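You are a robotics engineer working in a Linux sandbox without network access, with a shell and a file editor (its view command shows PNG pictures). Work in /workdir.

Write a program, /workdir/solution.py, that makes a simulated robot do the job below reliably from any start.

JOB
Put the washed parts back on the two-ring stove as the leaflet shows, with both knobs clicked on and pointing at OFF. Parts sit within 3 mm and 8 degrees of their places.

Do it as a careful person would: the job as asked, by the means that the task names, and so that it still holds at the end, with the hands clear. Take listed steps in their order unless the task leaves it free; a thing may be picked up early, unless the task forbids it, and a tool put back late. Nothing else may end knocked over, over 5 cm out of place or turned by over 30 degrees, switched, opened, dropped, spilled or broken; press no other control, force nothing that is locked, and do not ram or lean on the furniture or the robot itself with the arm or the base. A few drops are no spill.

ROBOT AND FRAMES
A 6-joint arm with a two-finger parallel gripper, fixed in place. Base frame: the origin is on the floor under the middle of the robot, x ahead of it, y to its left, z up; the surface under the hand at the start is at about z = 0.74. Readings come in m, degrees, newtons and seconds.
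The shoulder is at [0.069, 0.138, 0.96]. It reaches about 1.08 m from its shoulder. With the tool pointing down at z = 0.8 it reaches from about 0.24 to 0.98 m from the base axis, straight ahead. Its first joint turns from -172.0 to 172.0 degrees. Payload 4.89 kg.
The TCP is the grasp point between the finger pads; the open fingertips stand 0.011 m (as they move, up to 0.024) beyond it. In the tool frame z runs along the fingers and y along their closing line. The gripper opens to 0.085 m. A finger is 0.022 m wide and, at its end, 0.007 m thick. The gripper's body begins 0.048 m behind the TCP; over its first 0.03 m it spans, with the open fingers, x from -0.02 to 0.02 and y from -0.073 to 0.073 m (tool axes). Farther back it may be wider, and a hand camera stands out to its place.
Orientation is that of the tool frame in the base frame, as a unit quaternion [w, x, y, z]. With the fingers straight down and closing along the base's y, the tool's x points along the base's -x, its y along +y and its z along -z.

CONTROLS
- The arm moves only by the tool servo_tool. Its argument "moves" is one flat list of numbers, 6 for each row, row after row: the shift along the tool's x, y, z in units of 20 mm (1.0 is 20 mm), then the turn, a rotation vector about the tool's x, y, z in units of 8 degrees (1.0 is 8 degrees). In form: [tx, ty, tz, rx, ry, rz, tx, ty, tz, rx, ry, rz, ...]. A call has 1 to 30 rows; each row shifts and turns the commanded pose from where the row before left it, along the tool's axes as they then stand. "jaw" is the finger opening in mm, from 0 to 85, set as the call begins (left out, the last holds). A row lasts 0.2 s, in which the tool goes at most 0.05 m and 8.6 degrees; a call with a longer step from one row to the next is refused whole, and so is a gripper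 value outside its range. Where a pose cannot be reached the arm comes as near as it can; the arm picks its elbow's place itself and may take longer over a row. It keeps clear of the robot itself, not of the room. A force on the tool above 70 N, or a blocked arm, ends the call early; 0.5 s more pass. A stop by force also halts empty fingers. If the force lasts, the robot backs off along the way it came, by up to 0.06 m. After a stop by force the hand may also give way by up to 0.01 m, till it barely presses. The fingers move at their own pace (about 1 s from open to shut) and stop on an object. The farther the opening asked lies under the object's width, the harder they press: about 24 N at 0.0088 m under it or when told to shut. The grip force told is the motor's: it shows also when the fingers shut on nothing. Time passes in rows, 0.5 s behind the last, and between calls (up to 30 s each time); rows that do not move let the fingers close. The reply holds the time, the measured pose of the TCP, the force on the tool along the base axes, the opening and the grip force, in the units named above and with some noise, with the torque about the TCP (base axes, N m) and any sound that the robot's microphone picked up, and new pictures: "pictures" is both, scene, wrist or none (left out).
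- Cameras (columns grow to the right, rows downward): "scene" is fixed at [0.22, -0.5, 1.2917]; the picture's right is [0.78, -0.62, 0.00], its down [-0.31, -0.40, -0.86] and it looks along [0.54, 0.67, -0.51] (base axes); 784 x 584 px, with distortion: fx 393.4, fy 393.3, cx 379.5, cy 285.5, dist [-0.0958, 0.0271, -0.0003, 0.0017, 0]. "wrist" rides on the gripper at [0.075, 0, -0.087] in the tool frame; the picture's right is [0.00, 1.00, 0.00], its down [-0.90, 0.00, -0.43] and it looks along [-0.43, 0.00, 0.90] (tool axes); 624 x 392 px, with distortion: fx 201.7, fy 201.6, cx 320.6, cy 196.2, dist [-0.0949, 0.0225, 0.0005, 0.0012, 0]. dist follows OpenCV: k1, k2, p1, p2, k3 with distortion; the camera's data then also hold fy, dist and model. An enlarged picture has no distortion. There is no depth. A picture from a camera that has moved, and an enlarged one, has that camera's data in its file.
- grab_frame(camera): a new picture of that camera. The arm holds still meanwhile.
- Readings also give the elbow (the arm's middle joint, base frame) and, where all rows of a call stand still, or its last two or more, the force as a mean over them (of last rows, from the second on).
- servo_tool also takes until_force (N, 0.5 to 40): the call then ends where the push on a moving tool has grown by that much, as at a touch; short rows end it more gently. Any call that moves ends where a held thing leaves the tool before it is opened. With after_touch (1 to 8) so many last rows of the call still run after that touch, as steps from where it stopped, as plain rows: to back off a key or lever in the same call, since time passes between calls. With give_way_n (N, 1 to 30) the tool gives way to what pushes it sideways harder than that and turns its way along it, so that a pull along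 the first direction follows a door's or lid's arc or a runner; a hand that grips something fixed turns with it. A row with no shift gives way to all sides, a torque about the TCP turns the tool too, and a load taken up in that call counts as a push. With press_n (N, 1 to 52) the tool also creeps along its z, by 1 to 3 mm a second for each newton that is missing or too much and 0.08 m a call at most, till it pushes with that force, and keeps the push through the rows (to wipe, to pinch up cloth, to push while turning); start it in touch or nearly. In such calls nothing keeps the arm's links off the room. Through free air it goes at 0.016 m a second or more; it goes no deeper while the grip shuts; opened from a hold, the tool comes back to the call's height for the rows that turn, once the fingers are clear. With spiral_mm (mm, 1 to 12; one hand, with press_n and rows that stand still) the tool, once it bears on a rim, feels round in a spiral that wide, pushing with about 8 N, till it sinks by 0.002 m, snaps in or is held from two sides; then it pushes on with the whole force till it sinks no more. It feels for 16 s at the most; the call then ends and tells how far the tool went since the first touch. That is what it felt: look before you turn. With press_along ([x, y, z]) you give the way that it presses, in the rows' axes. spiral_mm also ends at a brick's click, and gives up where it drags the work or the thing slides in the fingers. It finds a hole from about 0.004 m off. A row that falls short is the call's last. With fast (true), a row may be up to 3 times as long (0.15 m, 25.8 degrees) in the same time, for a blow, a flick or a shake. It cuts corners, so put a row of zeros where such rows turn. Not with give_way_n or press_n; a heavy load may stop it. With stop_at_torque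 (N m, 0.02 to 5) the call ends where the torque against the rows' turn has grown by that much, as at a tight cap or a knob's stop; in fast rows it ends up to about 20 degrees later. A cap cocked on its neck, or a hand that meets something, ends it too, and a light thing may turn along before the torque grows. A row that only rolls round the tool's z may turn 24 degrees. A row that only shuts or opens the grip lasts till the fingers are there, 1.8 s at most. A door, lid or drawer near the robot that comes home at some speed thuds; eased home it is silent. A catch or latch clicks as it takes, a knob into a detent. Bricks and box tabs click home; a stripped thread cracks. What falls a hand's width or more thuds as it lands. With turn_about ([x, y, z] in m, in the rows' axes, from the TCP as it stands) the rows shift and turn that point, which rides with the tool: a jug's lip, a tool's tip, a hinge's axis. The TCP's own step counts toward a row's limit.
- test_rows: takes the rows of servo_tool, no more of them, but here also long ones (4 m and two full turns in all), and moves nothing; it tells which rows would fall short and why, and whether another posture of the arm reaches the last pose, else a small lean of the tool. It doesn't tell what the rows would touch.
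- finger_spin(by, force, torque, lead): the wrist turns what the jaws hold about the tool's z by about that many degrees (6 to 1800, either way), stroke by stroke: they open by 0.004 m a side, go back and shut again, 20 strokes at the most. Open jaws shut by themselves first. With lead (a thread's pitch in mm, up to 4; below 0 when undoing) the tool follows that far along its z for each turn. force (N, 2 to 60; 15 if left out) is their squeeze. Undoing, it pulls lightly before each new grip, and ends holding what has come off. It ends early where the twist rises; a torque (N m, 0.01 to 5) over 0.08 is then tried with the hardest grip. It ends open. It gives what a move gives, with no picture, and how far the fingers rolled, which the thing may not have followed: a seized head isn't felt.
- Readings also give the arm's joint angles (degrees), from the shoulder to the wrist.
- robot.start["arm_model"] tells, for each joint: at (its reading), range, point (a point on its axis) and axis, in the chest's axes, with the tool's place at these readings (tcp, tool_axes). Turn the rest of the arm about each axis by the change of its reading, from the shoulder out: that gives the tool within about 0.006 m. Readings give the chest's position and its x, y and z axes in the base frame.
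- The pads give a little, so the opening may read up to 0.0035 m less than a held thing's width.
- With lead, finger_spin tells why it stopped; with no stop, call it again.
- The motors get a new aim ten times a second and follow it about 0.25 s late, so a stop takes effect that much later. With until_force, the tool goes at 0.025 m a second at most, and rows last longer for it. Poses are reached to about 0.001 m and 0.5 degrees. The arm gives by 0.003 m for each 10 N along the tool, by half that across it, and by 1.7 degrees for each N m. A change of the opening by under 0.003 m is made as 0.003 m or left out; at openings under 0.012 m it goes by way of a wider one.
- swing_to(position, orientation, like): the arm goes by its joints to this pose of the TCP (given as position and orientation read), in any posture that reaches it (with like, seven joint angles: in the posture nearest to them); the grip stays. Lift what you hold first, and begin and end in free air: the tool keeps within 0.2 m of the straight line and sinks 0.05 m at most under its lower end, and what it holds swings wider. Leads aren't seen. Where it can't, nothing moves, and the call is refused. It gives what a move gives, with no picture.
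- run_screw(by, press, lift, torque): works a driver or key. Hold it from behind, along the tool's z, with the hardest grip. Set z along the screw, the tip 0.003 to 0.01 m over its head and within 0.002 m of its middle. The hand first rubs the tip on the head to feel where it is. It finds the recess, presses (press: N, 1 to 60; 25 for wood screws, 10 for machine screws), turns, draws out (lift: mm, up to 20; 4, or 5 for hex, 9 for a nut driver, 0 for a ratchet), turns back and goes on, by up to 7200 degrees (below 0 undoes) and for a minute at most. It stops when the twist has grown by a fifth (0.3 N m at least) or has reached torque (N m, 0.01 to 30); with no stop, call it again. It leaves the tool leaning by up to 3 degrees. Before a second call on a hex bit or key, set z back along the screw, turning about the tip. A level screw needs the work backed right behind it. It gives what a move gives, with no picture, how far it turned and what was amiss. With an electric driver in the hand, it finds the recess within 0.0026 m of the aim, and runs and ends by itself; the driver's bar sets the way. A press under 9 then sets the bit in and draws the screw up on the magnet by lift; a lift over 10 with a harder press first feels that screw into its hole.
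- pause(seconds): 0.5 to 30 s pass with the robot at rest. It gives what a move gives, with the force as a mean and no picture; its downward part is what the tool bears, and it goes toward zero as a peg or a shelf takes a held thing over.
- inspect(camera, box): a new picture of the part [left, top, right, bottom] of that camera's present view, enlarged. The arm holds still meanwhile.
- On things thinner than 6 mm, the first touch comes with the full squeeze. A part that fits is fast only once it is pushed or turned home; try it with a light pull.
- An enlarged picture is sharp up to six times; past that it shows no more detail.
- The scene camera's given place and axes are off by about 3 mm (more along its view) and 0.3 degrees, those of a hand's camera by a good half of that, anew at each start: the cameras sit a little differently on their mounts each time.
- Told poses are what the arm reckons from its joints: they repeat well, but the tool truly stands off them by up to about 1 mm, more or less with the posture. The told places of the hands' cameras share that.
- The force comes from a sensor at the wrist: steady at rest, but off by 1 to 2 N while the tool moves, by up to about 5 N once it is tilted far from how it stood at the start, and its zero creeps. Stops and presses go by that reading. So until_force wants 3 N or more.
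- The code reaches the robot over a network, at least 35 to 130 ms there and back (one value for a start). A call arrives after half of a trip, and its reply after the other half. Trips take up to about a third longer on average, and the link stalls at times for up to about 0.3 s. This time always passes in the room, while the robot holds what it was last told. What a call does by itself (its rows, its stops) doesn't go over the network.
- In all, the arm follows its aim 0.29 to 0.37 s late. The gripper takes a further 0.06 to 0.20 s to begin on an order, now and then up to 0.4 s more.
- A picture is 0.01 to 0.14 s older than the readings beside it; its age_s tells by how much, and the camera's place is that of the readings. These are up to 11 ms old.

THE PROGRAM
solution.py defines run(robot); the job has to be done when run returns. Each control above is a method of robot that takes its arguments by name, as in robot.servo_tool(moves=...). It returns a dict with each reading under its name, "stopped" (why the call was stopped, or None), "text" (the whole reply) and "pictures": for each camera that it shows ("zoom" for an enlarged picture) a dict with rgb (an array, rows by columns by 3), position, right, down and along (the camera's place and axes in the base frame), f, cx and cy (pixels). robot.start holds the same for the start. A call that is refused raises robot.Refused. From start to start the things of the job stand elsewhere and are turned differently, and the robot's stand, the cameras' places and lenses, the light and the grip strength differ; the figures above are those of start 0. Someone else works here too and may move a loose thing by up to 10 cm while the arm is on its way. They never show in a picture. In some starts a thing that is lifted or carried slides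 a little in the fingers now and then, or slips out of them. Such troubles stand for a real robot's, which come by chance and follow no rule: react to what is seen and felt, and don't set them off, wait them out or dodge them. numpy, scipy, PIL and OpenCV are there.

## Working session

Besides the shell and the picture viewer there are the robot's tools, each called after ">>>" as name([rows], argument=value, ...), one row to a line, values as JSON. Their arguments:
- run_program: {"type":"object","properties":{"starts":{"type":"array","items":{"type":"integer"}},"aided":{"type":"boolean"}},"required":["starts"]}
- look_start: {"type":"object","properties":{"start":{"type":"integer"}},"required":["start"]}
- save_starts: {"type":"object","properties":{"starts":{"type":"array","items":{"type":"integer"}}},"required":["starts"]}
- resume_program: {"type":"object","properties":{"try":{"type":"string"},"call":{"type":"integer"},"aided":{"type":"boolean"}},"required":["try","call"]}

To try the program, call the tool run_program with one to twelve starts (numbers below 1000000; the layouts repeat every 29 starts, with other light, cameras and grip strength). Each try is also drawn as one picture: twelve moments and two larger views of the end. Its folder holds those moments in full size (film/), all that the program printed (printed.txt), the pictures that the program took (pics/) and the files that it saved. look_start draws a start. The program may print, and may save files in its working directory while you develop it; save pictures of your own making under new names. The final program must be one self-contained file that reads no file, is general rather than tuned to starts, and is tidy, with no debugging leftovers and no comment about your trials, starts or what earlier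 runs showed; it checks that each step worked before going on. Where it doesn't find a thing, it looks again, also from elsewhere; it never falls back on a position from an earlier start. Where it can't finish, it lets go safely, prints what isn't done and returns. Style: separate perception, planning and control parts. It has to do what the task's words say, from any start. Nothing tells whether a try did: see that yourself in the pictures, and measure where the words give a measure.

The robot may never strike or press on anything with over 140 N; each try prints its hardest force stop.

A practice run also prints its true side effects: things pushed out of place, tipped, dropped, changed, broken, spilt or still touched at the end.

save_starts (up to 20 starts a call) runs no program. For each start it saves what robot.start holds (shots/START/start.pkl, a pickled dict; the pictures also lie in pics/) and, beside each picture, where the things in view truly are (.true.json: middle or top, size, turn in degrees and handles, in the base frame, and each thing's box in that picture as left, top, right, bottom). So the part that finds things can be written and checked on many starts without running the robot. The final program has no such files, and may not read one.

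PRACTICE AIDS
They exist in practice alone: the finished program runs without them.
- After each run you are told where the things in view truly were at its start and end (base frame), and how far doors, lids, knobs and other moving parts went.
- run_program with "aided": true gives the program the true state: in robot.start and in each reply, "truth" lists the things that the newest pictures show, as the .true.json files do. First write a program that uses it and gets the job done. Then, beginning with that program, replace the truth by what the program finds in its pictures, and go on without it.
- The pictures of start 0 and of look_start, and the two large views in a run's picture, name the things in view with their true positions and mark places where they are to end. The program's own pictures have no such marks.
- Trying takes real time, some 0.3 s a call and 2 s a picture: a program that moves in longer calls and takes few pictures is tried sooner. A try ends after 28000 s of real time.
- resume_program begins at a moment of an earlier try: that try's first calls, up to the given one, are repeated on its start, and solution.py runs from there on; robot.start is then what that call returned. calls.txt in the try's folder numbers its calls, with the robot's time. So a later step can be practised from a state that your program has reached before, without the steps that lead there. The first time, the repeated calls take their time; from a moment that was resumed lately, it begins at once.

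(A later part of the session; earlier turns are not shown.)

>>> run_program(starts=[98,104,93,112,100,101], aided=true)

```text
start 98: the program ran to its end; ended at 565 s after 354 calls; force stops 0; side effects: none; picture: runs/014_start98/film.png
truly, at the start (base frame, m): two-ring stove middle [0.775, 0.28, 0.786], turned -90.0 degrees; drip pan middle [0.63, 0.56, 0.758], turned -90.0 degrees; large burner middle [0.793, 0.746, 0.759], turned 158.0 degrees; large flame ring middle [0.608, 0.723, 0.758], turned 78.0 degrees; large burner cover middle [0.605, 0.445, 0.758], turned -90.0 degrees; pan support middle [0.805, 0.575, 0.781], turned -101.0 degrees; drip pan middle [0.612, -0.006, 0.758], turned -15.0 degrees; small burner middle [0.7, -0.155, 0.768], turned 6.0 degrees; small flame ring middle [0.608, -0.17, 0.755], turned 159.0 degrees; small burner cover middle [0.605, 0.115, 0.758], turned -90.0 degrees; pan support middle [0.85, -0.039, 0.781], turned -16.0 degrees; coffee pot trivet middle [0.605, 0.28, 0.759], turned -90.0 degrees; gas knob middle [0.616, 0.365, 0.763], turned -175.0 degrees; gas knob middle [0.605, 0.195, 0.763], turned -65.0 degrees; stove parts board middle [0.73, 0.28, 0.75], turned -90.0 degrees
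truly, at the end (base frame, m): two-ring stove middle [0.775, 0.28, 0.786], turned -90.0 degrees; drip pan middle [0.803, 0.368, 0.813], turned -106.0 degrees; large burner middle [0.803, 0.368, 0.824], turned 116.0 degrees; large flame ring middle [0.803, 0.368, 0.84], turned 39.0 degrees; large burner cover middle [0.803, 0.368, 0.847], turned -106.0 degrees; pan support middle [0.804, 0.367, 0.836], turned -90.0 degrees; drip pan middle [0.802, 0.192, 0.813], turned 1.0 degrees; small burner middle [0.803, 0.191, 0.824], turned 36.0 degrees; small flame ring middle [0.803, 0.191, 0.84], turned -156.0 degrees; small burner cover middle [0.803, 0.191, 0.847], turned -74.0 degrees; pan support middle [0.803, 0.191, 0.836], turned 0.0 degrees; coffee pot trivet middle [0.803, 0.191, 0.867], turned -105.0 degrees; gas knob middle [0.695, 0.368, 0.821], turned -90.0 degrees; gas knob middle [0.695, 0.192, 0.821], turned -90.0 degrees; stove parts board middle [0.73, 0.28, 0.75], turned -90.0 degrees
truly, parts that move: churn crank turns from 0 (shut) to 360 (open) degrees: 0 at the start, 0 to 0 on the way, 0 at the end; churn paddle turns from 0 (shut) to 360 (open) degrees: 0 at the start, 0 to 0 on the way, 0 at the end
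0.1] t0  TRUE-EST [-0.6, 0.4, -0.0] t0 y0.0
  stove_in [0.2, 0.4, 0.0] s0.70 L2.71
  lower goal [826.6, 215.6, 880.7]
    . 515s {'until_force': 4} stopped in row 9: touch [] [827.4, 215.3, 880.8] [-0.1, -0.2, -2.0] w 0.006
    . 516s {'jaw': 24.0}  [] [827.4, 215.3, 880.8] [-0.2, -0.5, 0.1] w 0.0239
  stove_in [0.5, 0.5, -0.1] s0.73 L2.81
  seen pic50 right pan support ('pan support [803.9, 191.3, 835.9] t0 n1 s0.70 f1.00 m673 TRUE-EST [-0.9, 0.7, 0.1] t0 y0.0', [0.9, 0.3])
right pan support: seated
  pick trivet l0 d8.0 a0 g9 w60 st0 yaw29 0.8s
    . 523s {'jaw': 78.0}  [] [825.9, 215.5, 950.6] [0.3, 0.6, -0.1] w 0.0784
  review pic51 trivet [605.4, 279.7, 758.9] t0 n3 s0.83 f0.90 m222 TRUE-EST [-0.4, 0.3, 0.1] t0 y-90.0 moved 0.2/0.0
  pick trivet l0 d8.0 a0 g9 w60 st0 yaw26 0.6s
    . 534s {'jaw': 0.0}  [] [606.2, 279.6, 772.9] [-0.7, 0.4, 0.0] w 0.0596
  held pic52 s0.77 f0.99 m179 d [0.1, -0.6, -0.0] [0.2, 0.3, 0.0] t0  TRUE-EST [-0.3, 0.5, -0.4] t0 y-105.0
  stove_in [0.5, -0.1, 0.6] s0.57 L2.85
  lower goal [803.8, 191.8, 881.5]
    . 546s {'until_force': 4} stopped in row 9: touch [] [804.0, 191.1, 881.2] [-0.8, 0.2, 0.4] w 0.0596
    . 548s {'jaw': 78.0}  [] [804.0, 191.1, 881.2] [-1.2, 0.1, 0.0] w 0.0789
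  stove_in [0.5, 0.1, 0.3] s0.64 L2.86
  seen pic53 right trivet ('trivet [803.3, 190.8, 867.1] t0 n1 s0.62 f1.00 m128 TRUE-EST [-0.3, 0.2, -0.1] t0 y-105.0', [0.5, 0.3])
right trivet: seated
  stove_in [0.2, -0.6, -0.0] s0.68 L5.18
  seen pic54 left knob ('knob [694.9, 367.4, 820.7] t1 n1 s0.66 f1.00 m92 TRUE-EST [0.1, 0.6, 0.3] t0 y-90.0', [0.8, 1.7])
  stove_in [0.2, -0.5, -0.0] s0.68 L5.20
  seen pic54 left large cover ('large cover [803.4, 367.1, 847.4] t1 n1 s0.66 f1.00 m93 TRUE-EST [-0.4, 0.9, -0.4] t0 y-106.0', [0.4, 1.5])
  stove_in [0.1, -0.6, -0.0] s0.66 L4.04
  seen pic54 left pan support ('pan support [804.1, 366.6, 835.8] t0 n1 s0.68 f0.99 m639 TRUE-EST [-0.1, 0.4, 0.2] t0 y-90.0', [0.9, 0.2])
  stove_in [0.7, 0.1, -0.1] s0.68 L5.00
  seen pic55 right knob ('knob [695.1, 191.6, 820.5] t1 n1 s0.71 f1.00 m109 TRUE-EST [-0.1, 0.4, 0.5] t0 y-90.0', [0.4, 2.5])
  stove_in [0.7, 0.3, -0.2] s0.68 L4.08
  seen pic55 right pan support ('pan support [803.7, 190.8, 835.7] t0 n1 s0.64 f0.99 m524 TRUE-EST [-0.7, 0.2, 0.3] t0 y0.0', [0.8, 0.5])
  stove_in [0.7, 0.1, -0.1] s0.68 L4.97
  seen pic55 right trivet ('trivet [803.2, 190.5, 866.8] t0 n1 s0.78 f1.00 m195 TRUE-EST [-0.2, 0.5, 0.2] t0 y-105.0', [0.8, 0.1])
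All parts are back on the stove.

start 104: the program ran to its end; ended at 623 s after 354 calls; force stops 0; side effects: none; picture: runs/014_start104/film.png
truly, at the start (base frame, m): two-ring stove middle [0.775, 0.23, 0.786], turned -90.0 degrees; drip pan middle [0.63, 0.51, 0.758], turned -90.0 degrees; large burner middle [0.622, 0.703, 0.756], turned -92.0 degrees; large flame ring middle [0.605, 0.63, 0.758], turned -90.0 degrees; large burner cover middle [0.605, 0.395, 0.758], turned -90.0 degrees; pan support middle [0.805, 0.525, 0.781], turned -101.0 degrees; drip pan middle [0.614, -0.072, 0.758], turned 110.0 degrees; small burner middle [0.749, -0.272, 0.756], turned -21.0 degrees; small flame ring middle [0.642, -0.217, 0.756], turned 7.0 degrees; small burner cover middle [0.605, 0.065, 0.758], turned -90.0 degrees; pan support middle [0.881, -0.068, 0.781], turned 57.0 degrees; coffee pot trivet middle [0.568, 0.235, 0.759], turned -60.0 degrees; gas knob middle [0.605, 0.315, 0.763], turned -115.0 degrees; gas knob middle [0.618, 0.157, 0.763], turned 81.0 degrees
truly, at the end (base frame, m): two-ring stove middle [0.775, 0.23, 0.786], turned -90.0 degrees; drip pan middle [0.803, 0.318, 0.813], turned -106.0 degrees; large burner middle [0.804, 0.318, 0.824], turned -121.0 degrees; large flame ring middle [0.804, 0.319, 0.84], turned -121.0 degrees; large burner cover middle [0.804, 0.32, 0.847], turned -107.0 degrees; pan support middle [0.803, 0.318, 0.836], turned -90.0 degrees; drip pan middle [0.803, 0.142, 0.813], turned 125.0 degrees; small burner middle [0.803, 0.142, 0.824], turned -97.0 degrees; small flame ring middle [0.803, 0.142, 0.84], turned 60.0 degrees; small burner cover middle [0.803, 0.142, 0.847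], turned -73.0 degrees; pan support middle [0.802, 0.142, 0.836], turned 90.0 degrees; coffee pot trivet middle [0.802, 0.142, 0.867], turned -106.0 degrees; gas knob middle [0.695, 0.318, 0.821], turned -90.0 degrees; gas knob middle [0.695, 0.142, 0.821], turned -90.0 degrees
truly, parts that move: churn crank turns from 0 (shut) to 360 (open) degrees: 0 at the start, 0 to 0 on the way, 0 at the end; churn paddle turns from 0 (shut) to 360 (open) degrees: 0 at the start, 0 to 0 on the way, 0 at the end
.2] t0  TRUE-EST [1.5, -0.1, -0.2] t0 y89.0
  stove_in [0.4, 0.9, 0.9] s0.73 L2.88
  lower goal [823.4, 163.9, 880.9]
    . 570s {'until_force': 4} stopped in row 9: touch [] [823.3, 164.1, 880.9] [0.0, 0.8, -2.3] w 0.0061
    . 572s {'jaw': 24.0}  [] [823.3, 164.2, 880.9] [-0.2, 0.6, -0.1] w 0.0239
  stove_in [0.0, 0.8, 0.5] s0.74 L3.07
  seen pic49 right pan support ('pan support [800.7, 142.3, 836.1] t0 n1 s0.72 f1.00 m751 TRUE-EST [1.3, -0.3, -0.1] t0 y90.0', [0.5, 0.3])
right pan support: seated
  pick trivet l0 d8.0 a0 g9 w60 st0 yaw54 0.9s
    . 578s {'jaw': 78.0}  [] [818.8, 159.1, 950.6] [0.2, 0.2, -0.7] w 0.0781
  review pic50 trivet [567.0, 234.9, 758.9] t0 n3 s0.85 f0.92 m234 TRUE-EST [1.0, 0.1, 0.1] t0 y-60.0 moved 0.6/0.0
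  pick trivet l0 d8.0 a0 g9 w60 st0 yaw50 0.6s
    . 590s {'jaw': 0.0}  [] [567.2, 235.6, 773.2] [0.3, 0.1, 0.3] w 0.0587
  held pic51 s0.86 f0.99 m220 d [-0.5, -0.3, -0.1] [0.2, 0.1, 0.0] t0  TRUE-EST [0.1, 0.2, -0.3] t0 y-105.0
  stove_in [0.8, 0.9, 1.0] s0.62 L2.85
  lower goal [801.9, 142.7, 881.7]
    . 603s {'until_force': 4} stopped in row 9: touch [] [802.0, 142.5, 881.2] [0.4, -0.2, 0.5] w 0.0587
    . 604s {'jaw': 78.0}  [] [802.0, 142.5, 881.2] [-0.2, -0.1, 0.1] w 0.0781
  stove_in [0.4, 0.8, 0.8] s0.71 L2.85
  seen pic52 right trivet ('trivet [801.2, 142.3, 867.3] t0 n1 s0.65 f1.00 m143 TRUE-EST [0.8, -0.3, -0.3] t0 y-106.0', [0.2, 0.2])
right trivet: seated
  stove_in [-0.1, 0.2, -0.2] s0.69 L5.16
  seen pic53 left knob ('knob [693.7, 318.1, 820.1] t1 n1 s0.72 f1.00 m109 TRUE-EST [1.3, -0.1, 0.9] t0 y-90.0', [0.4, 1.7])
  stove_in [-0.1, 0.1, -0.2] s0.69 L5.19
  seen pic53 left large cover ('large cover [803.2, 319.5, 846.8] t1 n1 s0.63 f1.00 m86 TRUE-EST [0.8, 0.5, 0.2] t0 y-107.0', [2.2, 0.6])
  stove_in [-0.1, -0.3, -0.5] s0.68 L4.02
  seen pic53 left pan support ('pan support [802.1, 318.3, 835.3] t1 n1 s0.72 f0.99 m764 TRUE-EST [0.9, -0.3, 0.7] t0 y-90.0', [1.1, 0.5])
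  stove_in [0.6, 0.8, -0.1] s0.71 L5.01
  seen pic54 right knob ('knob [693.7, 142.3, 820.2] t1 n1 s0.80 f1.00 m138 TRUE-EST [1.3, -0.3, 0.8] t0 y-90.0', [0.6, 2.0])
  stove_in [0.7, 0.8, -0.1] s0.71 L4.08
  seen pic54 right pan support ('pan support [801.0, 142.1, 835.6] t1 n1 s0.69 f0.99 m617 TRUE-EST [1.0, -0.1, 0.4] t0 y90.0', [0.9, 0.6])
  stove_in [0.6, 0.7, -0.0] s0.70 L4.98
  seen pic54 right trivet ('trivet [801.1, 142.1, 866.5] t0 n1 s0.83 f1.00 m219 TRUE-EST [0.9, -0.1, 0.5] t0 y-106.0', [0.6, 0.1])
All parts are back on the stove.

start 93: the program ran to its end; ended at 498 s after 321 calls; force stops 0; side effects: none; picture: runs/014_start93/film.png
truly, at the start (base frame, m): two-ring stove middle [0.725, 0.28, 0.786], turned -90.0 degrees; drip pan middle [0.58, 0.56, 0.758], turned -90.0 degrees; large burner middle [0.627, 0.759, 0.756], turned 28.0 degrees; large flame ring middle [0.535, 0.677, 0.758], turned 28.0 degrees; large burner cover middle [0.555, 0.445, 0.758], turned -90.0 degrees; pan support middle [0.742, 0.579, 0.781], turned -85.0 degrees; drip pan middle [0.628, -0.022, 0.758], turned -1.0 degrees; small burner middle [0.653, -0.178, 0.758], turned 180.0 degrees; small flame ring middle [0.558, -0.204, 0.746], turned -12.0 degrees; small burner cover middle [0.555, 0.115, 0.758], turned -90.0 degrees; pan support middle [0.813, -0.042, 0.781], turned 46.0 degrees; coffee pot trivet middle [0.555, 0.28, 0.759], turned -90.0 degrees; gas knob middle [0.556, 0.378, 0.763], turned -77.0 degrees; gas knob middle [0.535, 0.198, 0.763], turned -11.0 degrees; stove parts board middle [0.68, 0.28, 0.75], turned -90.0 degrees
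truly, at the end (base frame, m): two-ring stove middle [0.725, 0.28, 0.786], turned -90.0 degrees; drip pan middle [0.753, 0.368, 0.813], turned -105.0 degrees; large burner middle [0.753, 0.368, 0.824], turned -2.0 degrees; large flame ring middle [0.753, 0.368, 0.84], turned -3.0 degrees; large burner cover middle [0.753, 0.368, 0.847], turned -105.0 degrees; pan support middle [0.753, 0.368, 0.836], turned -90.0 degrees; drip pan middle [0.753, 0.192, 0.813], turned 14.0 degrees; small burner middle [0.752, 0.192, 0.824], turned -108.0 degrees; small flame ring middle [0.752, 0.192, 0.84], turned 33.0 degrees; small burner cover middle [0.752, 0.192, 0.847], turned -77.0 degrees; pan support middle [0.753, 0.192, 0.836], turned 90.0 degrees; coffee pot trivet middle [0.753, 0.193, 0.867], turned -75.0 degrees; gas knob middle [0.645, 0.368, 0.821], turned -90.0 degrees; gas knob middle [0.645, 0.192, 0.821], turned -90.0 degrees; stove parts board middle [0.68, 0.28, 0.75], turned -90.0 degrees
truly, parts that move: churn crank turns from 0 (shut) to 360 (open) degrees: 0 at the start, 0 to 0 on the way, 0 at the end; churn paddle turns from 0 (shut) to 360 (open) degrees: 0 at the start, 0 to 0 on the way, 0 at the end
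-0.1] t0  TRUE-EST [-0.5, 0.3, 0.8] t0 y90.0
  stove_in [-0.2, 0.1, 0.8] s0.67 L1.99
  lower goal [775.6, 169.0, 879.9]
    . 448s {'until_force': 4} stopped in row 9: touch [] [775.5, 169.0, 880.0] [0.1, -0.2, -1.8] w 0.0061
    . 449s {'jaw': 24.0}  [] [775.5, 169.1, 880.1] [0.1, -0.4, 0.7] w 0.024
  stove_in [-0.2, 0.3, 0.3] s0.77 L2.16
  seen pic45 right pan support ('pan support [753.0, 192.1, 835.6] t0 n1 s0.80 f1.00 m908 TRUE-EST [0.0, -0.1, 0.4] t0 y90.0', [0.2, 0.2])
right pan support: seated
  pick trivet l0 d8.0 a0 g9 w60 st0 yaw-22 0.8s
    . 456s {'jaw': 78.0}  [] [775.3, 169.4, 949.4] [0.0, -0.5, 0.5] w 0.0787
  review pic46 trivet [555.6, 279.9, 758.3] t0 n3 s0.78 f0.89 m193 TRUE-EST [-0.6, 0.1, 0.7] t0 y-90.0 moved 0.2/0.0
  pick trivet l0 d8.0 a0 g9 w60 st0 yaw-18 0.5s
    . 467s {'jaw': 0.0}  [] [556.4, 279.1, 771.9] [0.2, -0.6, 0.8] w 0.0582
  held pic47 s0.83 f0.99 m199 d [-0.5, 0.2, -0.2] [0.1, -0.3, 0.0] t0  TRUE-EST [-0.7, -0.1, 0.7] t0 y-75.0
  stove_in [-0.1, 0.5, 1.0] s0.64 L2.84
  lower goal [753.5, 192.1, 880.6]
    . 479s {'until_force': 4} stopped in row 9: touch [] [754.0, 192.1, 879.9] [0.3, -0.8, 0.9] w 0.0582
    . 480s {'jaw': 78.0}  [] [754.0, 192.1, 879.9] [0.1, -0.7, 0.8] w 0.0784
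  stove_in [0.1, 0.8, 0.6] s0.72 L2.83
  seen pic48 right trivet ('trivet [753.2, 192.7, 866.8] t0 n1 s0.64 f1.00 m139 TRUE-EST [-0.2, 0.3, 0.2] t0 y-75.0', [0.1, 0.0])
right trivet: seated
  stove_in [0.4, 0.3, -0.3] s0.71 L5.19
  seen pic49 left knob ('knob [644.8, 368.1, 819.8] t1 n1 s0.72 f1.00 m109 TRUE-EST [0.2, -0.1, 1.2] t0 y-90.0', [0.4, 1.1])
  stove_in [0.3, 0.3, -0.3] s0.71 L5.22
  seen pic49 left large cover ('large cover [753.7, 368.4, 846.5] t1 n1 s0.67 f1.00 m97 TRUE-EST [-0.7, -0.4, 0.5] t0 y-105.0', [0.5, 1.0])
  stove_in [0.4, 0.0, -0.6] s0.70 L4.03
  seen pic49 left pan support ('pan support [753.4, 368.6, 835.2] t0 n1 s0.71 f0.99 m722 TRUE-EST [-0.4, -0.6, 0.8] t0 y-90.0', [0.8, 0.3])
  stove_in [0.2, 0.9, 0.0] s0.73 L4.95
  seen pic50 right knob ('knob [645.2, 192.1, 820.0] t1 n1 s0.80 f1.00 m138 TRUE-EST [-0.2, -0.1, 1.0] t0 y-90.0', [0.5, 1.0])
  stove_in [0.2, 0.9, 0.1] s0.74 L3.98
  seen pic50 right pan support ('pan support [753.1, 192.6, 835.3] t1 n1 s0.67 f0.99 m583 TRUE-EST [-0.1, -0.6, 0.7] t0 y90.0', [0.5, 0.6])
  stove_in [0.2, 0.8, 0.1] s0.72 L4.91
  seen pic50 right trivet ('trivet [753.0, 192.8, 866.3] t0 n1 s0.81 f1.00 m209 TRUE-EST [-0.0, 0.2, 0.7] t0 y-75.0', [0.3, 0.2])
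All parts are back on the stove.

start 112: the program ran to its end; ended at 489 s after 329 calls; force stops 0; side effects: none; picture: runs/014_start112/film.png
truly, at the start (base frame, m): two-ring stove middle [0.825, 0.08, 0.786], turned -90.0 degrees; drip pan middle [0.68, 0.36, 0.758], turned -90.0 degrees; large burner middle [0.748, 0.543, 0.759], turned -107.0 degrees; large flame ring middle [0.628, 0.491, 0.758], turned 170.0 degrees; large burner cover middle [0.655, 0.245, 0.758], turned -90.0 degrees; pan support middle [0.855, 0.375, 0.781], turned -101.0 degrees; drip pan middle [0.705, -0.194, 0.758], turned 179.0 degrees; small burner middle [0.712, -0.393, 0.756], turned 118.0 degrees; small flame ring middle [0.651, -0.303, 0.758], turned 104.0 degrees; small burner cover middle [0.655, -0.085, 0.758], turned -90.0 degrees; pan support middle [0.9, -0.306, 0.781], turned -122.0 degrees; coffee pot trivet middle [0.655, 0.08, 0.759], turned -90.0 degrees; gas knob middle [0.635, 0.179, 0.763], turned -79.0 degrees; gas knob middle [0.617, 0.01, 0.763], turned 12.0 degrees; stove parts board middle [0.78, 0.08, 0.75], turned -90.0 degrees
truly, at the end (base frame, m): two-ring stove middle [0.825, 0.08, 0.786], turned -90.0 degrees; drip pan middle [0.853, 0.167, 0.813], turned -105.0 degrees; large burner middle [0.853, 0.168, 0.824], turned -136.0 degrees; large flame ring middle [0.853, 0.167, 0.84], turned 139.0 degrees; large burner cover middle [0.853, 0.168, 0.847], turned -93.0 degrees; pan support middle [0.854, 0.167, 0.836], turned -90.0 degrees; drip pan middle [0.853, -0.008, 0.813], turned -166.0 degrees; small burner middle [0.853, -0.008, 0.824], turned 148.0 degrees; small flame ring middle [0.853, -0.008, 0.84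], turned 134.0 degrees; small burner cover middle [0.852, -0.008, 0.847], turned -75.0 degrees; pan support middle [0.853, -0.008, 0.836], turned -90.0 degrees; coffee pot trivet middle [0.853, -0.008, 0.867], turned -75.0 degrees; gas knob middle [0.745, 0.168, 0.821], turned -90.0 degrees; gas knob middle [0.745, -0.008, 0.821], turned -90.0 degrees; stove parts board middle [0.78, 0.08, 0.75], turned -90.0 degrees
truly, parts that move: churn crank turns from 0 (shut) to 360 (open) degrees: 0 at the start, 0 to 0 on the way, 0 at the end; churn paddle turns from 0 (shut) to 360 (open) degrees: 0 at the start, 0 to 0 on the way, 0 at the end

  lower goal [874.9, -31.2, 879.6]
    . 438s {'until_force': 4} stopped in row 8: touch [] [874.9, -30.4, 879.8] [-1.0, -0.1, -2.7] w 0.0061
    . 439s {'jaw': 24.0}  [] [874.9, -30.4, 879.9] [-1.0, -0.1, -0.5] w 0.0239
  stove_in [-0.1, -0.8, -0.2] s0.75 L2.18
  seen pic45 right pan support ('pan support [853.2, -8.4, 835.6] t0 n1 s0.85 f1.00 m1029 TRUE-EST [-0.2, 0.4, 0.4] t0 y-90.0', [0.6, 0.2])
right pan support: seated
  pick trivet l0 d8.0 a0 g9 w60 st0 yaw-26 0.9s
    . 445s {'jaw': 78.0}  [] [870.7, -27.0, 949.5] [-0.3, -0.2, -0.6] w 0.0779
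  review pic46 trivet [655.3, 79.5, 758.3] t0 n3 s0.83 f0.91 m220 TRUE-EST [-0.3, 0.5, 0.7] t0 y-90.0 moved 0.1/0.0
  pick trivet l0 d8.0 a0 g9 w60 st0 yaw-23 0.5s
    . 456s {'jaw': 0.0}  [] [655.3, 79.2, 772.7] [-0.7, -0.6, 0.5] w 0.0592
  held pic47 s0.82 f1.00 m203 d [-0.5, -0.1, -0.3] [0.1, -0.3, 0.0] t0  TRUE-EST [-1.3, 0.0, 0.3] t0 y-75.0
  stove_in [0.8, -0.5, 0.2] s0.63 L2.80
  lower goal [853.4, -8.3, 880.6]
    . 467s {'until_force': 4} stopped in row 6: touch [] [853.3, -8.6, 885.2] [0.1, -0.3, -0.8] w 0.0592
    . 469s {'press_n': 9}  [] [853.6, -8.6, 880.4] [-3.5, -0.4, 9.0] w 0.0592
    . 472s {'jaw': 78.0}  [] [853.8, -8.5, 880.6] [-0.6, 0.2, 0.4] w 0.0783
  stove_in [0.4, -0.5, -0.1] s0.73 L2.71
  seen pic48 right trivet ('trivet [853.3, -8.5, 866.2] t1 n1 s0.67 f1.00 m157 TRUE-EST [-0.3, 0.5, 0.8] t0 y-75.0', [0.1, 0.5])
right trivet: seated
  stove_in [0.6, -1.3, -0.5] s0.70 L5.05
  seen pic49 left knob ('knob [744.8, 167.6, 819.6] t1 n1 s0.68 f1.00 m98 TRUE-EST [0.2, 0.4, 1.4] t0 y-90.0', [1.1, 2.4])
  stove_in [0.6, -1.3, -0.5] s0.70 L5.08
  seen pic49 left large cover ('large cover [853.3, 167.8, 846.3] t1 n1 s0.65 f1.00 m92 TRUE-EST [-0.3, 0.2, 0.7] t0 y-93.0', [1.0, 1.1])
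  stove_in [0.4, -0.9, -0.2] s0.69 L3.93
  seen pic49 left pan support ('pan support [853.8, 166.2, 835.2] t0 n1 s0.74 f0.98 m778 TRUE-EST [0.2, 0.8, 0.8] t0 y-90.0', [1.1, 0.3])
  stove_in [0.6, -0.1, -0.3] s0.71 L5.01
  seen pic50 right knob ('knob [745.0, -8.1, 819.7] t1 n1 s0.84 f1.00 m151 TRUE-EST [-0.0, 0.1, 1.3] t0 y-90.0', [0.4, 2.5])
  stove_in [0.5, -0.2, -0.3] s0.71 L4.06
  seen pic50 right pan support ('pan support [853.4, -8.1, 835.3] t0 n1 s0.67 f1.00 m577 TRUE-EST [-0.4, 0.1, 0.7] t0 y-90.0', [0.1, 0.4])
  stove_in [0.6, -0.1, -0.3] s0.71 L4.97
  seen pic50 right trivet ('trivet [853.3, -8.3, 865.9] t0 n1 s0.82 f1.00 m219 TRUE-EST [-0.3, 0.3, 1.1] t0 y-75.0', [0.2, 0.1])
All parts are back on the stove.

start 100: the program ran to its end; ended at 583 s after 351 calls; force stops 0; side effects: none; picture: runs/014_start100/film.png
truly, at the start (base frame, m): two-ring stove middle [0.825, 0.18, 0.786], turned -90.0 degrees; drip pan middle [0.639, 0.466, 0.758], turned 77.0 degrees; large burner middle [0.846, 0.614, 0.768], turned 146.0 degrees; large flame ring middle [0.611, 0.602, 0.756], turned 94.0 degrees; large burner cover middle [0.655, 0.345, 0.758], turned -90.0 degrees; pan support middle [0.855, 0.475, 0.781], turned -101.0 degrees; drip pan middle [0.643, -0.089, 0.758], turned -98.0 degrees; small burner middle [0.726, -0.285, 0.756], turned 80.0 degrees; small flame ring middle [0.655, -0.22, 0.758], turned -90.0 degrees; small burner cover middle [0.655, 0.015, 0.758], turned -90.0 degrees; pan support middle [0.913, -0.177, 0.781], turned -112.0 degrees; coffee pot trivet middle [0.655, 0.18, 0.759], turned -90.0 degrees; gas knob middle [0.655, 0.265, 0.763], turned -115.0 degrees; gas knob middle [0.66, 0.071, 0.763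], turned 97.0 degrees; churn crank middle [0.53, 0.825, 1.026], turned to 0.0 degrees (shut 0.0, open 360.0)
truly, at the end (base frame, m): two-ring stove middle [0.825, 0.18, 0.786], turned -90.0 degrees; drip pan middle [0.853, 0.267, 0.813], turned 62.0 degrees; large burner middle [0.853, 0.268, 0.824], turned 132.0 degrees; large flame ring middle [0.853, 0.268, 0.84], turned 59.0 degrees; large burner cover middle [0.853, 0.268, 0.847], turned -105.0 degrees; pan support middle [0.852, 0.267, 0.836], turned -90.0 degrees; drip pan middle [0.852, 0.092, 0.813], turned -83.0 degrees; small burner middle [0.852, 0.092, 0.824], turned 110.0 degrees; small flame ring middle [0.852, 0.092, 0.84], turned -68.0 degrees; small burner cover middle [0.853, 0.092, 0.847], turned -77.0 degrees; pan support middle [0.853, 0.092, 0.836], turned -90.0 degrees; coffee pot trivet middle [0.853, 0.091, 0.867], turned -103.0 degrees; gas knob middle [0.745, 0.268, 0.821], turned -90.0 degrees; gas knob middle [0.745, 0.092, 0.821], turned -90.0 degrees; churn crank middle [0.53, 0.825, 1.026], turned to 0.0 degrees (shut 0.0, open 360.0)
truly, parts that move: churn crank turns from 0 (shut) to 360 (open) degrees: 0 at the start, 0 to 0 on the way, 0 at the end; churn paddle turns from 0 (shut) to 360 (open) degrees: 0 at the start, 0 to 0 on the way, 0 at the end
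, -0.0, 0.1] t0  TRUE-EST [0.8, 0.3, 0.3] t0 y-90.0
  stove_in [-1.5, 0.5, -0.4] s0.62 L1.83
  lower goal [829.2, 68.5, 879.6]
    . 527s {'until_force': 4} stopped in row 9: touch [] [829.6, 68.3, 880.2] [0.8, 1.4, -1.9] w 0.0059
    . 529s {'jaw': 24.0}  [] [829.7, 68.3, 880.4] [0.5, 1.4, 0.8] w 0.0241
  stove_in [-1.4, 0.2, -0.9] s0.73 L2.05
  seen pic53 right pan support ('pan support [852.6, 90.6, 835.0] t0 n1 s0.78 f1.00 m816 TRUE-EST [0.4, 1.4, 1.0] t0 y-90.0', [0.7, 0.3])
right pan support: seated
  pick trivet l0 d8.0 a0 g9 w60 st0 yaw-153 0.8s
    . 535s {'jaw': 78.0}  [] [828.2, 68.9, 949.3] [0.4, 1.1, -0.6] w 0.0781
  review pic54 trivet [655.0, 179.2, 758.7] t0 n3 s0.81 f0.92 m211 TRUE-EST [0.0, 0.8, 0.3] t0 y-90.0 moved 0.7/0.0
  pick trivet l0 d8.0 a0 g9 w60 st0 yaw-151 0.4s
    . 546s {'jaw': 0.0}  [] [655.2, 179.5, 773.1] [-0.2, 1.2, -0.3] w 0.0599
  held pic55 s0.73 f1.00 m160 d [-0.6, 0.5, -0.1] [0.2, 0.0, 0.0] t0  TRUE-EST [0.7, 0.1, 0.0] t0 y-103.0
  stove_in [-1.3, 0.3, -0.0] s0.59 L2.91
  lower goal [852.8, 91.8, 880.8]
    . 559s {'until_force': 4} stopped in row 9: touch [] [852.4, 91.5, 881.3] [0.6, 1.2, 0.4] w 0.0596
    . 560s {'jaw': 78.0}  [] [852.4, 91.5, 881.3] [0.6, 1.1, 0.4] w 0.0787
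  stove_in [-1.1, 0.2, -0.2] s0.65 L2.80
  seen pic56 right trivet ('trivet [851.8, 90.7, 866.5] t1 n1 s0.70 f1.00 m168 TRUE-EST [1.2, 0.3, 0.5] t0 y-103.0', [0.6, 0.7])
right trivet: seated
  stove_in [0.4, -0.7, -0.6] s0.67 L5.10
  seen pic57 left knob ('knob [745.6, 266.7, 819.7] t1 n1 s0.66 f1.00 m92 TRUE-EST [-0.6, 1.3, 1.3] t0 y-90.0', [0.8, 1.1])
  stove_in [0.3, -0.7, -0.6] s0.67 L5.13
  seen pic57 left large cover ('large cover [854.4, 266.7, 846.5] t1 n1 s0.63 f1.00 m84 TRUE-EST [-1.4, 1.3, 0.5] t0 y-105.0', [0.9, 0.9])
  stove_in [0.4, -0.5, -0.3] s0.67 L4.00
  seen pic57 left pan support ('pan support [853.0, 266.1, 835.4] t1 n1 s0.72 f1.00 m757 TRUE-EST [-1.0, 0.9, 0.6] t0 y-90.0', [1.0, 0.5])
  stove_in [0.1, 0.1, -0.6] s0.69 L4.84
  seen pic58 right knob ('knob [745.2, 90.9, 819.8] t1 n1 s0.73 f1.00 m114 TRUE-EST [-0.2, 1.1, 1.2] t0 y-90.0', [0.4, 2.3])
  stove_in [0.0, 0.2, -0.7] s0.70 L3.83
  seen pic58 right pan support ('pan support [853.7, 90.5, 835.3] t1 n1 s0.63 f1.00 m502 TRUE-EST [-0.7, 1.5, 0.7] t0 y-90.0', [0.5, 0.6])
  stove_in [0.1, 0.1, -0.6] s0.68 L4.80
  seen pic58 right trivet ('trivet [853.4, 90.3, 866.0] t0 n1 s0.77 f1.00 m186 TRUE-EST [-0.4, 0.7, 1.0] t0 y-103.0', [0.7, 0.1])
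All parts are back on the stove.

start 101: the program ran to its end; ended at 519 s after 337 calls; force stops 0; side effects: none; picture: runs/014_start101/film.png
truly, at the start (base frame, m): two-ring stove middle [0.775, 0.23, 0.786], turned -90.0 degrees; drip pan middle [0.616, 0.512, 0.758], turned -3.0 degrees; large burner middle [0.785, 0.688, 0.756], turned 173.0 degrees; large flame ring middle [0.612, 0.654, 0.758], turned 53.0 degrees; large burner cover middle [0.605, 0.395, 0.758], turned -90.0 degrees; pan support middle [0.824, 0.525, 0.781], turned -159.0 degrees; drip pan middle [0.63, -0.05, 0.758], turned -90.0 degrees; small burner middle [0.758, -0.25, 0.756], turned -103.0 degrees; small flame ring middle [0.598, -0.247, 0.746], turned -66.0 degrees; small burner cover middle [0.618, 0.053, 0.758], turned -98.0 degrees; pan support middle [0.796, -0.123, 0.781], turned -2.0 degrees; coffee pot trivet middle [0.605, 0.23, 0.759], turned -90.0 degrees; gas knob middle [0.605, 0.315, 0.763], turned -115.0 degrees; gas knob middle [0.571, 0.142, 0.763], turned -165.0 degrees
truly, at the end (base frame, m): two-ring stove middle [0.775, 0.23, 0.786], turned -90.0 degrees; drip pan middle [0.803, 0.318, 0.813], turned -21.0 degrees; large burner middle [0.802, 0.318, 0.824], turned 159.0 degrees; large flame ring middle [0.803, 0.318, 0.84], turned 20.0 degrees; large burner cover middle [0.802, 0.318, 0.847], turned -106.0 degrees; pan support middle [0.803, 0.318, 0.836], turned -180.0 degrees; drip pan middle [0.803, 0.142, 0.813], turned -75.0 degrees; small burner middle [0.803, 0.142, 0.824], turned -74.0 degrees; small flame ring middle [0.802, 0.142, 0.84], turned -21.0 degrees; small burner cover middle [0.802, 0.142, 0.847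], turned -85.0 degrees; pan support middle [0.802, 0.143, 0.836], turned 0.0 degrees; coffee pot trivet middle [0.803, 0.143, 0.867], turned -76.0 degrees; gas knob middle [0.695, 0.318, 0.821], turned -90.0 degrees; gas knob middle [0.695, 0.142, 0.821], turned -90.0 degrees
truly, parts that move: churn crank turns from 0 (shut) to 360 (open) degrees: 0 at the start, 0 to 0 on the way, 0 at the end; churn paddle turns from 0 (shut) to 360 (open) degrees: 0 at the start, 0 to 0 on the way, 0 at the end
TRUE-EST [-0.2, 0.2, -0.2] t0 y0.0
  stove_in [0.1, -0.8, 1.0] s0.68 L1.91
  lower goal [778.8, 120.0, 880.7]
    . 466s {'until_force': 4} stopped in row 8: touch [] [778.9, 119.9, 880.8] [-0.5, -0.5, -1.9] w 0.0061
    . 468s {'jaw': 24.0}  [] [778.9, 119.8, 880.9] [-0.3, -0.9, 0.1] w 0.024
  stove_in [0.1, -0.5, 0.5] s0.77 L2.13
  seen pic48 right pan support ('pan support [802.0, 143.1, 836.6] t0 n1 s0.82 f1.00 m1094 TRUE-EST [-0.0, -0.1, -0.6] t0 y0.0', [0.4, 0.4])
right pan support: seated
  pick trivet l0 d8.0 a0 g9 w60 st0 yaw-20 0.8s
    . 474s {'jaw': 78.0}  [] [777.6, 120.0, 950.8] [-0.3, 0.0, 0.2] w 0.0781
  review pic49 trivet [605.1, 231.3, 758.8] t0 n3 s0.83 f0.88 m217 TRUE-EST [-0.1, -1.3, 0.2] t0 y-90.0 moved 0.2/0.0
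  pick trivet l0 d8.0 a0 g9 w60 st0 yaw-23 0.4s
    . 488s {'jaw': 0.0}  [] [605.6, 231.3, 772.9] [-0.2, 0.2, 0.3] w 0.0592
  held pic50 s0.80 f0.98 m185 d [-1.0, 1.3, -0.2] [-0.2, -0.0, -0.0] t0  TRUE-EST [-0.5, -1.3, 0.0] t0 y-76.0
  stove_in [0.5, 0.2, 0.8] s0.64 L2.86
  lower goal [802.0, 142.4, 881.3]
    . 500s {'until_force': 4} stopped in row 9: touch [] [802.8, 143.1, 881.1] [-0.6, 0.1, 0.8] w 0.0592
    . 501s {'jaw': 78.0}  [] [802.8, 143.1, 881.1] [-0.5, -0.2, 0.3] w 0.0784
  stove_in [0.2, 0.7, 0.6] s0.72 L2.77
  seen pic51 right trivet ('trivet [803.0, 144.6, 867.3] t0 n1 s0.64 f1.00 m142 TRUE-EST [0.0, -1.6, -0.3] t0 y-76.0', [0.6, 0.2])
right trivet: seated
  stove_in [0.3, -0.2, -0.8] s0.71 L5.14
  seen pic52 left knob ('knob [694.6, 319.7, 819.8] t1 n1 s0.75 f1.00 m122 TRUE-EST [0.4, -1.7, 1.2] t0 y-90.0', [0.4, 2.3])
  stove_in [0.3, -0.2, -0.8] s0.72 L5.18
  seen pic52 left large cover ('large cover [802.5, 319.3, 846.5] t1 n1 s0.58 f1.00 m70 TRUE-EST [-0.5, -1.3, 0.5] t0 y-106.0', [0.4, 0.6])
  stove_in [0.3, -0.3, -1.1] s0.70 L4.00
  seen pic52 left pan support ('pan support [802.9, 319.4, 835.6] t0 n1 s0.72 f0.98 m711 TRUE-EST [0.1, -1.4, 0.4] t0 y-180.0', [0.6, 0.2])
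  stove_in [0.2, 0.8, -0.1] s0.74 L4.97
  seen pic53 right knob ('knob [694.5, 143.6, 820.3] t2 n1 s0.85 f1.00 m155 TRUE-EST [0.5, -1.6, 0.7] t0 y-90.0', [0.8, 2.1])
  stove_in [0.3, 0.6, 0.1] s0.75 L4.01
  seen pic53 right pan support ('pan support [801.8, 144.4, 835.9] t1 n1 s0.71 f0.99 m664 TRUE-EST [0.2, -1.4, 0.1] t0 y0.0', [1.0, 0.6])
  stove_in [0.2, 0.7, -0.1] s0.73 L4.92
  seen pic53 right trivet ('trivet [802.7, 144.6, 866.6] t0 n1 s0.84 f1.00 m225 TRUE-EST [0.3, -1.6, 0.4] t0 y-76.0', [0.5, 0.1])
All parts are back on the stove.
```

```bash
cd /workdir && cat dev/p2_vision.py
```

```text
class View:
    """One picture with its camera, and the sharp edges found in it."""

    def __init__(self, picture, correction=None):
        self.rgb = np.asarray(picture["rgb"])
        self.size = np.array(self.rgb.shape[1::-1])
        self.told = camera_of(picture)
        self.camera = self.told if correction is None else self.told @ correction
        self.focal = np.array([picture["f"], picture.get("fy", picture["f"])], float)
        self.centre = np.array([picture["cx"], picture["cy"]], float)
        self.distortion = np.array(picture["dist"] if picture.get("dist") is not None else np.zeros(5), float)
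        self.in_the_way = []

    def edges(self):
        """Per pixel: the strength w (0 to 1) of a thin edge, and w times cos and sin of its doubled direction."""
        image = np.sqrt(self.rgb.astype(np.float32) + 50)

        def tensor(sigma):
            smooth = cv2.GaussianBlur(image, (0, 0), sigma)
            gx, gy = cv2.Sobel(smooth, cv2.CV_32F, 1, 0) / 8, cv2.Sobel(smooth, cv2.CV_32F, 0, 1) / 8
            return (gx * gx).sum(axis=2), (gx * gy).sum(axis=2), (gy * gy).sum(axis=2)

        xx, xy, yy = tensor(0.9)
        wide = tensor(2.5)
        slope = np.sqrt(xx + yy)
        sharp = np.maximum(slope - 0.9 * np.sqrt(wide[0] + wide[2]), 0)
        angle = 0.5 * np.arctan2(2 * xy, xx - yy)
        v, u = np.indices(slope.shape, np.float32)
        du, dv = np.cos(angle), np.sin(angle)
        ridge = slope >= np.maximum(cv2.remap(slope, u + du, v + dv, cv2.INTER_LINEAR),
                                    cv2.remap(slope, u - du, v - dv, cv2.INTER_LINEAR))
        grain = cv2.medianBlur(np.clip(sharp * 2000, 0, 255).astype(np.uint8), 21) / np.float32(2000)
        limit = np.clip(6 * grain, 0.045, 0.15)
        w = ridge * sharp ** 3 / (sharp ** 3 + limit ** 3)
        return np.dstack([w, w * np.cos(2 * angle), w * np.sin(2 * angle)]).astype(np.float32)

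    def project(self, points):
        q = self.camera.local(points)
        uv = q[..., :2] / np.maximum(q[..., 2:], 1e-3)
        if self.distortion.any():
            k1, k2, p1, p2 = self.distortion[:4]
            u, v = uv[..., 0], uv[..., 1]
            r2 = u * u + v * v
            uv = uv * (1 + k1 * r2 + k2 * r2 * r2)[..., None] + np.stack(
                [2 * p1 * u * v + p2 * (r2 + 2 * u * u), p1 * (r2 + 2 * v * v) + 2 * p2 * u * v], axis=-1)
        return uv * self.focal + self.centre

    def on_level(self, pixels, z):
        """Where the rays of these pixels meet the level z."""
        uv = ((np.asarray(pixels, float) - self.centre) / self.focal).reshape(-1, 1, 2)
        uv = cv2.undistortPoints(uv, np.eye(3), self.distortion)[:, 0]
        rays = np.column_stack([uv, np.ones(len(uv))]) @ self.camera.R.T
        return self.camera.p + rays * ((z - self.camera.p[2]) / np.minimum(rays[:, 2:], -0.1))

    def frames(self, points, margin=2):
        uv = self.project(np.atleast_2d(points))
        return ((uv >= margin) & (uv < self.size - margin)).all(axis=1)

    def shows(self, points):
        """Which points lie in the picture with nothing known in front of them."""
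        seen = self.frames(points)
        for shape, pose in self.in_the_way:
            seen[seen] = ~shape.hides(pose.local(points[seen]), pose.local(self.camera.p))
        return seen

    def coverage(self, shape, pose):
        """The share of a thing that the view shows. Nothing counts that is seen from far off or from low down."""
        sight = self.camera.p - pose.p
        if angle_between(sight, UP) > 58 or np.linalg.norm(sight) > 0.65:
            return 0.0
        return float(self.shows(pose.apply(shape.points[::3])).mean())

    def pixel_size(self, point):
        return float(max(self.camera.local(point)[2], 0.03) / self.focal[0])

    def colours(self, points):
        uv = np.clip(np.round(self.project(points)).astype(int), 0, self.size - 1)
        return self.rgb[uv[:, 1], uv[:, 0]].astype(float)

    def across(self, points, tangents):
        """Each edge point's pixel, the edge's normal there, the way in space that this stands for, and px per m."""
        uv = self.project(points)
        run = unit(self.project(points + tangents * MM) - uv)
        normal = np.column_stack([-run[:, 1], run[:, 0]])
        way = unit(np.cross(points - self.camera.p, tangents))
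        scale = ((self.project(points + way * MM) - uv) * normal).sum(axis=1) / MM
        return uv, normal, way * np.sign(scale)[:, None], np.maximum(np.abs(scale), 1e-6)

    def profiles(self, uv, normal, offsets):
        """The strength of parallel edges at these offsets across each edge point."""
        spots = (uv[:, None] + normal[:, None] * offsets[:, None]).astype(np.float32)
        w, c, s = np.moveaxis(cv2.remap(self.edges, spots[..., 0], spots[..., 1], cv2.INTER_LINEAR), -1, 0)
        doubled = 2 * np.arctan2(normal[:, 1], normal[:, 0])[:, None]
        agreement = np.maximum(c * np.cos(doubled) + s * np.sin(doubled), 0) / (w + 1e-6)
        return w * agreement ** 6

    def behind(self, things):
        """This view, with these (shape, pose) things known to stand in it."""
        view = copy.copy(self)
        view.edges, view.in_the_way = self.edges, self.in_the_way + list(things)
        return view

    def unexplained(self, things):
        """This view without the edges that these (shape, pose) things account for."""
        rest = np.ones(self.rgb.shape[:2], np.uint8)
        for shape, pose in things:
            seen = SeenEdges(shape, pose, self)
            half = seen.tangents * shape.lengths[seen.index, None] / 2
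            strokes = np.stack([self.project(seen.points - half), self.project(seen.points + half)], axis=1)
            thickness = int(max(3, 2.5 * MM / self.pixel_size(pose.p)))
            cv2.polylines(rest, list(np.round(strokes).astype(np.int32)), False, 0, thickness)
        view = copy.copy(self)
        view.edges = self.edges * rest[..., None]
        return view


def camera_of(picture):
    axes = np.column_stack([picture["right"], picture["down"], picture["along"]])
    return Pose(Rotation.from_matrix(axes).as_matrix(), np.array(picture["position"], float))


class SeenEdges:
    """The edge points of a posed shape that a view should show."""

    def __init__(self, shape, pose, view):
        self.shape, self.view = shape, view
        index = np.flatnonzero(view.frames(pose.apply(shape.points)))
        index = index[~shape.hides(shape.points[index], pose.local(view.camera.p))]
        self.index = index[view.shows(pose.apply(shape.points[index]))]
        self.move_to(pose)
        self.lengths = self._lengths_in_picture()

    def move_to(self, pose):
        self.points = pose.apply(self.shape.points[self.index])
        self.tangents = self.shape.tangents[self.index] @ pose.R.T

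    def _lengths_in_picture(self):
        """The length that each point stands for; edges that fall together in the picture share theirs."""
        if not len(self.index):
            return np.zeros(0)
        uv, normal, _, scale = self.view.across(self.points, self.tangents)
        lengths = self.shape.lengths[self.index] * np.linalg.norm(
            np.cross(unit(self.points - self.view.camera.p), self.tangents), axis=1)
        apart = np.abs((uv * normal).sum(axis=1)[:, None] - normal @ uv.T)
        run = normal[:, ::-1] * [1, -1]
        along = np.abs((uv * run).sum(axis=1)[:, None] - run @ uv.T)
        span = self.shape.lengths[self.index] * scale
        overlap = np.clip(1 - along / span, 0, 1) * (apart < np.maximum(0.8 * MM * scale, 2.0))
        return lengths / (overlap * (np.abs(normal @ normal.T) > 0.9)).sum(axis=1).clip(1)

    def pull(self, tolerance):
        """Which way and how far the picture's edges pull each point, and with what weight."""
        uv, normal, way, scale = self.view.across(self.points, self.tangents)
        sigma = np.maximum(tolerance * scale, 1.0)[:, None]
        reach = int(np.ceil(2.5 * np.median(sigma)))
        offsets = np.arange(-reach, reach + 1.0)
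        weights = self.view.profiles(uv, normal, offsets) * np.exp(-0.5 * (offsets / sigma) ** 2)
        total = weights.sum(axis=1)
        trust = total / (total + 0.3) * self.lengths / (6 * MM) * (scale / sigma[:, 0]) ** 2
        return way, (weights @ offsets) / (total + 1e-9) / scale, trust

    def found(self):
        """How much of the edges' length the picture confirms, in m."""
        if not len(self.index):
            return 0.0
        uv, normal, _, scale = self.view.across(self.points, self.tangents)
        reach = max(1.2, 0.55 * MM * np.median(scale))
        support = self.view.profiles(uv, normal, np.linspace(-reach, reach, 2 * int(reach) + 5)).max(axis=1)
        return float(self.lengths @ np.minimum(support / 0.6, 1))


def leeway(shift, turn, axes=np.eye(3)):
    """The stiffness of a belief that a pose is right within these shifts (mm) and turns (degrees) along the axes."""
    spread = np.r_[np.broadcast_to(shift, 3) * MM, np.radians(np.broadcast_to(turn, 3))]
    both = np.kron(np.eye(2), axes)
    return both @ np.diag(spread ** -2) @ both.T


def align(shape, pose, views, tolerances, stiffness, anchor=None):
    """Moves a pose till the shape's edges lie on those of the views; the stiffness holds it to the anchor."""
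    anchor = anchor or pose
    for tolerance in tolerances:
        seen = [edges for edges in (SeenEdges(shape, pose, view) for view in views) if len(edges.index)]
        for _ in range(3):
            middle = pose.apply(shape.middle)
            gone = np.r_[middle - anchor.apply(shape.middle), rotation_vector(pose.R @ anchor.R.T)]
            H, g = stiffness.copy(), -stiffness @ gone
            for edges in seen:
                edges.move_to(pose)
                way, offset, trust = edges.pull(tolerance * MM)
                J = np.column_stack([way, np.cross(edges.points - middle, way)])
                H += J.T @ (J * trust[:, None])
                g += J.T @ (trust * offset)
            step = 1.3 * np.linalg.solve(H, g)
            R = rot(step[3:]) @ pose.R
            pose = Pose(R, middle + step[:3] - R @ shape.middle)
    return pose


def align_with_camera(shape, stove, views):
    """Fits the stove's pose, at its known height, and the error of the camera's mount to views from all sides."""
    stove = start = at(*stove.p, heading(stove.R[:, 0]))
    correction = at(0, 0, 0)
    stiffness = np.zeros((12, 12))
    stiffness[:6, :6], stiffness[6:, 6:] = leeway((20, 20, 0.02), (0.03, 0.03, 10)), leeway((2, 2, 3), 0.25)
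    for tolerance in (4, 3, 2, 1.5, 1, 0.7, 0.5):
        seen = [SeenEdges(shape, stove, view) for view in views]
        for _ in range(4):
            gone = np.r_[stove.p - start.p, rotation_vector(stove.R @ start.R.T),
                         correction.p, rotation_vector(correction.R)]
            H, g = stiffness.copy(), -stiffness @ gone
            for edges in filter(lambda edges: len(edges.index), seen):
                edges.move_to(stove)
                way, offset, trust = edges.pull(tolerance * MM)
                camera = edges.view.camera
                J = np.column_stack([way, np.cross(edges.points - stove.p, way), -way @ camera.R,
                                     -np.cross(edges.points - camera.p, way) @ camera.R])
                H += J.T @ (J * trust[:, None])
                g += J.T @ (trust * offset)
            step = np.linalg.solve(H, g)
            stove = Pose(rot(step[3:6]) @ stove.R, stove.p + step[:3])
            correction = correction @ Pose(rot(step[9:]), step[6:9])
            for view in views:
                view.camera = view.told @ correction
    return stove, correction


def round_places(view, z, radii, blur, most):
    """Places on the level z around which the view's edges curve at these radii (mm), the best first."""
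    cell, sectors = 2 * MM, 12
    rows, columns = np.nonzero(view.edges[..., 0] > 0.3)
    if len(rows) < 20:
        return []
    w, c, s = view.edges[rows, columns].T
    angle, pixels = 0.5 * np.arctan2(s, c), np.column_stack([columns, rows])
    points = view.on_level(pixels, z)[:, :2]
    run = view.on_level(pixels + np.column_stack([-np.sin(angle), np.cos(angle)]), z)[:, :2] - points
    normal, w = unit(run)[:, ::-1] * [1, -1], w * np.minimum(np.linalg.norm(run, axis=1), 4 * MM)
    corner = np.maximum(points.min(axis=0), view.camera.p[:2] - 0.7)
    extent = ((np.minimum(points.max(axis=0), view.camera.p[:2] + 0.7) - corner) / cell).astype(int).clip(1) + 1
    votes = np.zeros((sectors, *extent), np.float32)
    for side, radius in itertools.product((1, -1), radii):
        i = np.round((points + side * radius * MM * normal - corner) / cell).astype(int)
        sector = (np.arctan2(*(side * normal).T) / (2 * np.pi) * sectors % sectors).astype(int) % sectors
        inside = ((i >= 0) & (i < extent)).all(axis=1)
        np.add.at(votes, (sector[inside], *i[inside].T), w[inside] / radius)
    score = sum(np.sqrt(np.maximum(cv2.GaussianBlur(layer, (0, 0), blur * MM / cell), 0)) for layer in votes)
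    peaks = np.argwhere((score == ndimage.maximum_filter(score, 11)) & (score > 0.45 * score.max()))
    peaks = sorted(peaks, key=lambda i: -score[tuple(i)])[:most]
    return [np.r_[corner + i * cell, z] for i in peaks]


def find_stove(shape, view):
    """The pose of the stove, whose present shape is given, from the rims of its two wells; or None."""
    top = TABLE_HEIGHT + BOARD_THICKNESS - BOARD_UNDER_STOVE.p[2]
    best, best_share = None, 0.4
    for left, right in itertools.permutations(round_places(view, top + 3 * MM, (59, 61, 63, 65), 3, 10), 2):
        yaw = heading(left - right) - 90
        if abs(np.linalg.norm(left - right) - 2 * RING_Y * MM) < 0.02 and abs(wrap(yaw - heading(left + right))) < 90:
            guess = at(*(left + right)[:2] / 2, top, yaw) @ at(-WELL_X * MM, 0, 0)
            pose = align(shape, guess, [view], (6, 4, 2.5, 1.5), leeway(15, (0.5, 0.5, 6)))
            seen = SeenEdges(shape, pose, view)
            share = seen.found() / max(seen.lengths.sum(), 1.0)
            if share > best_share:
                best, best_share = pose, share
    return best
```

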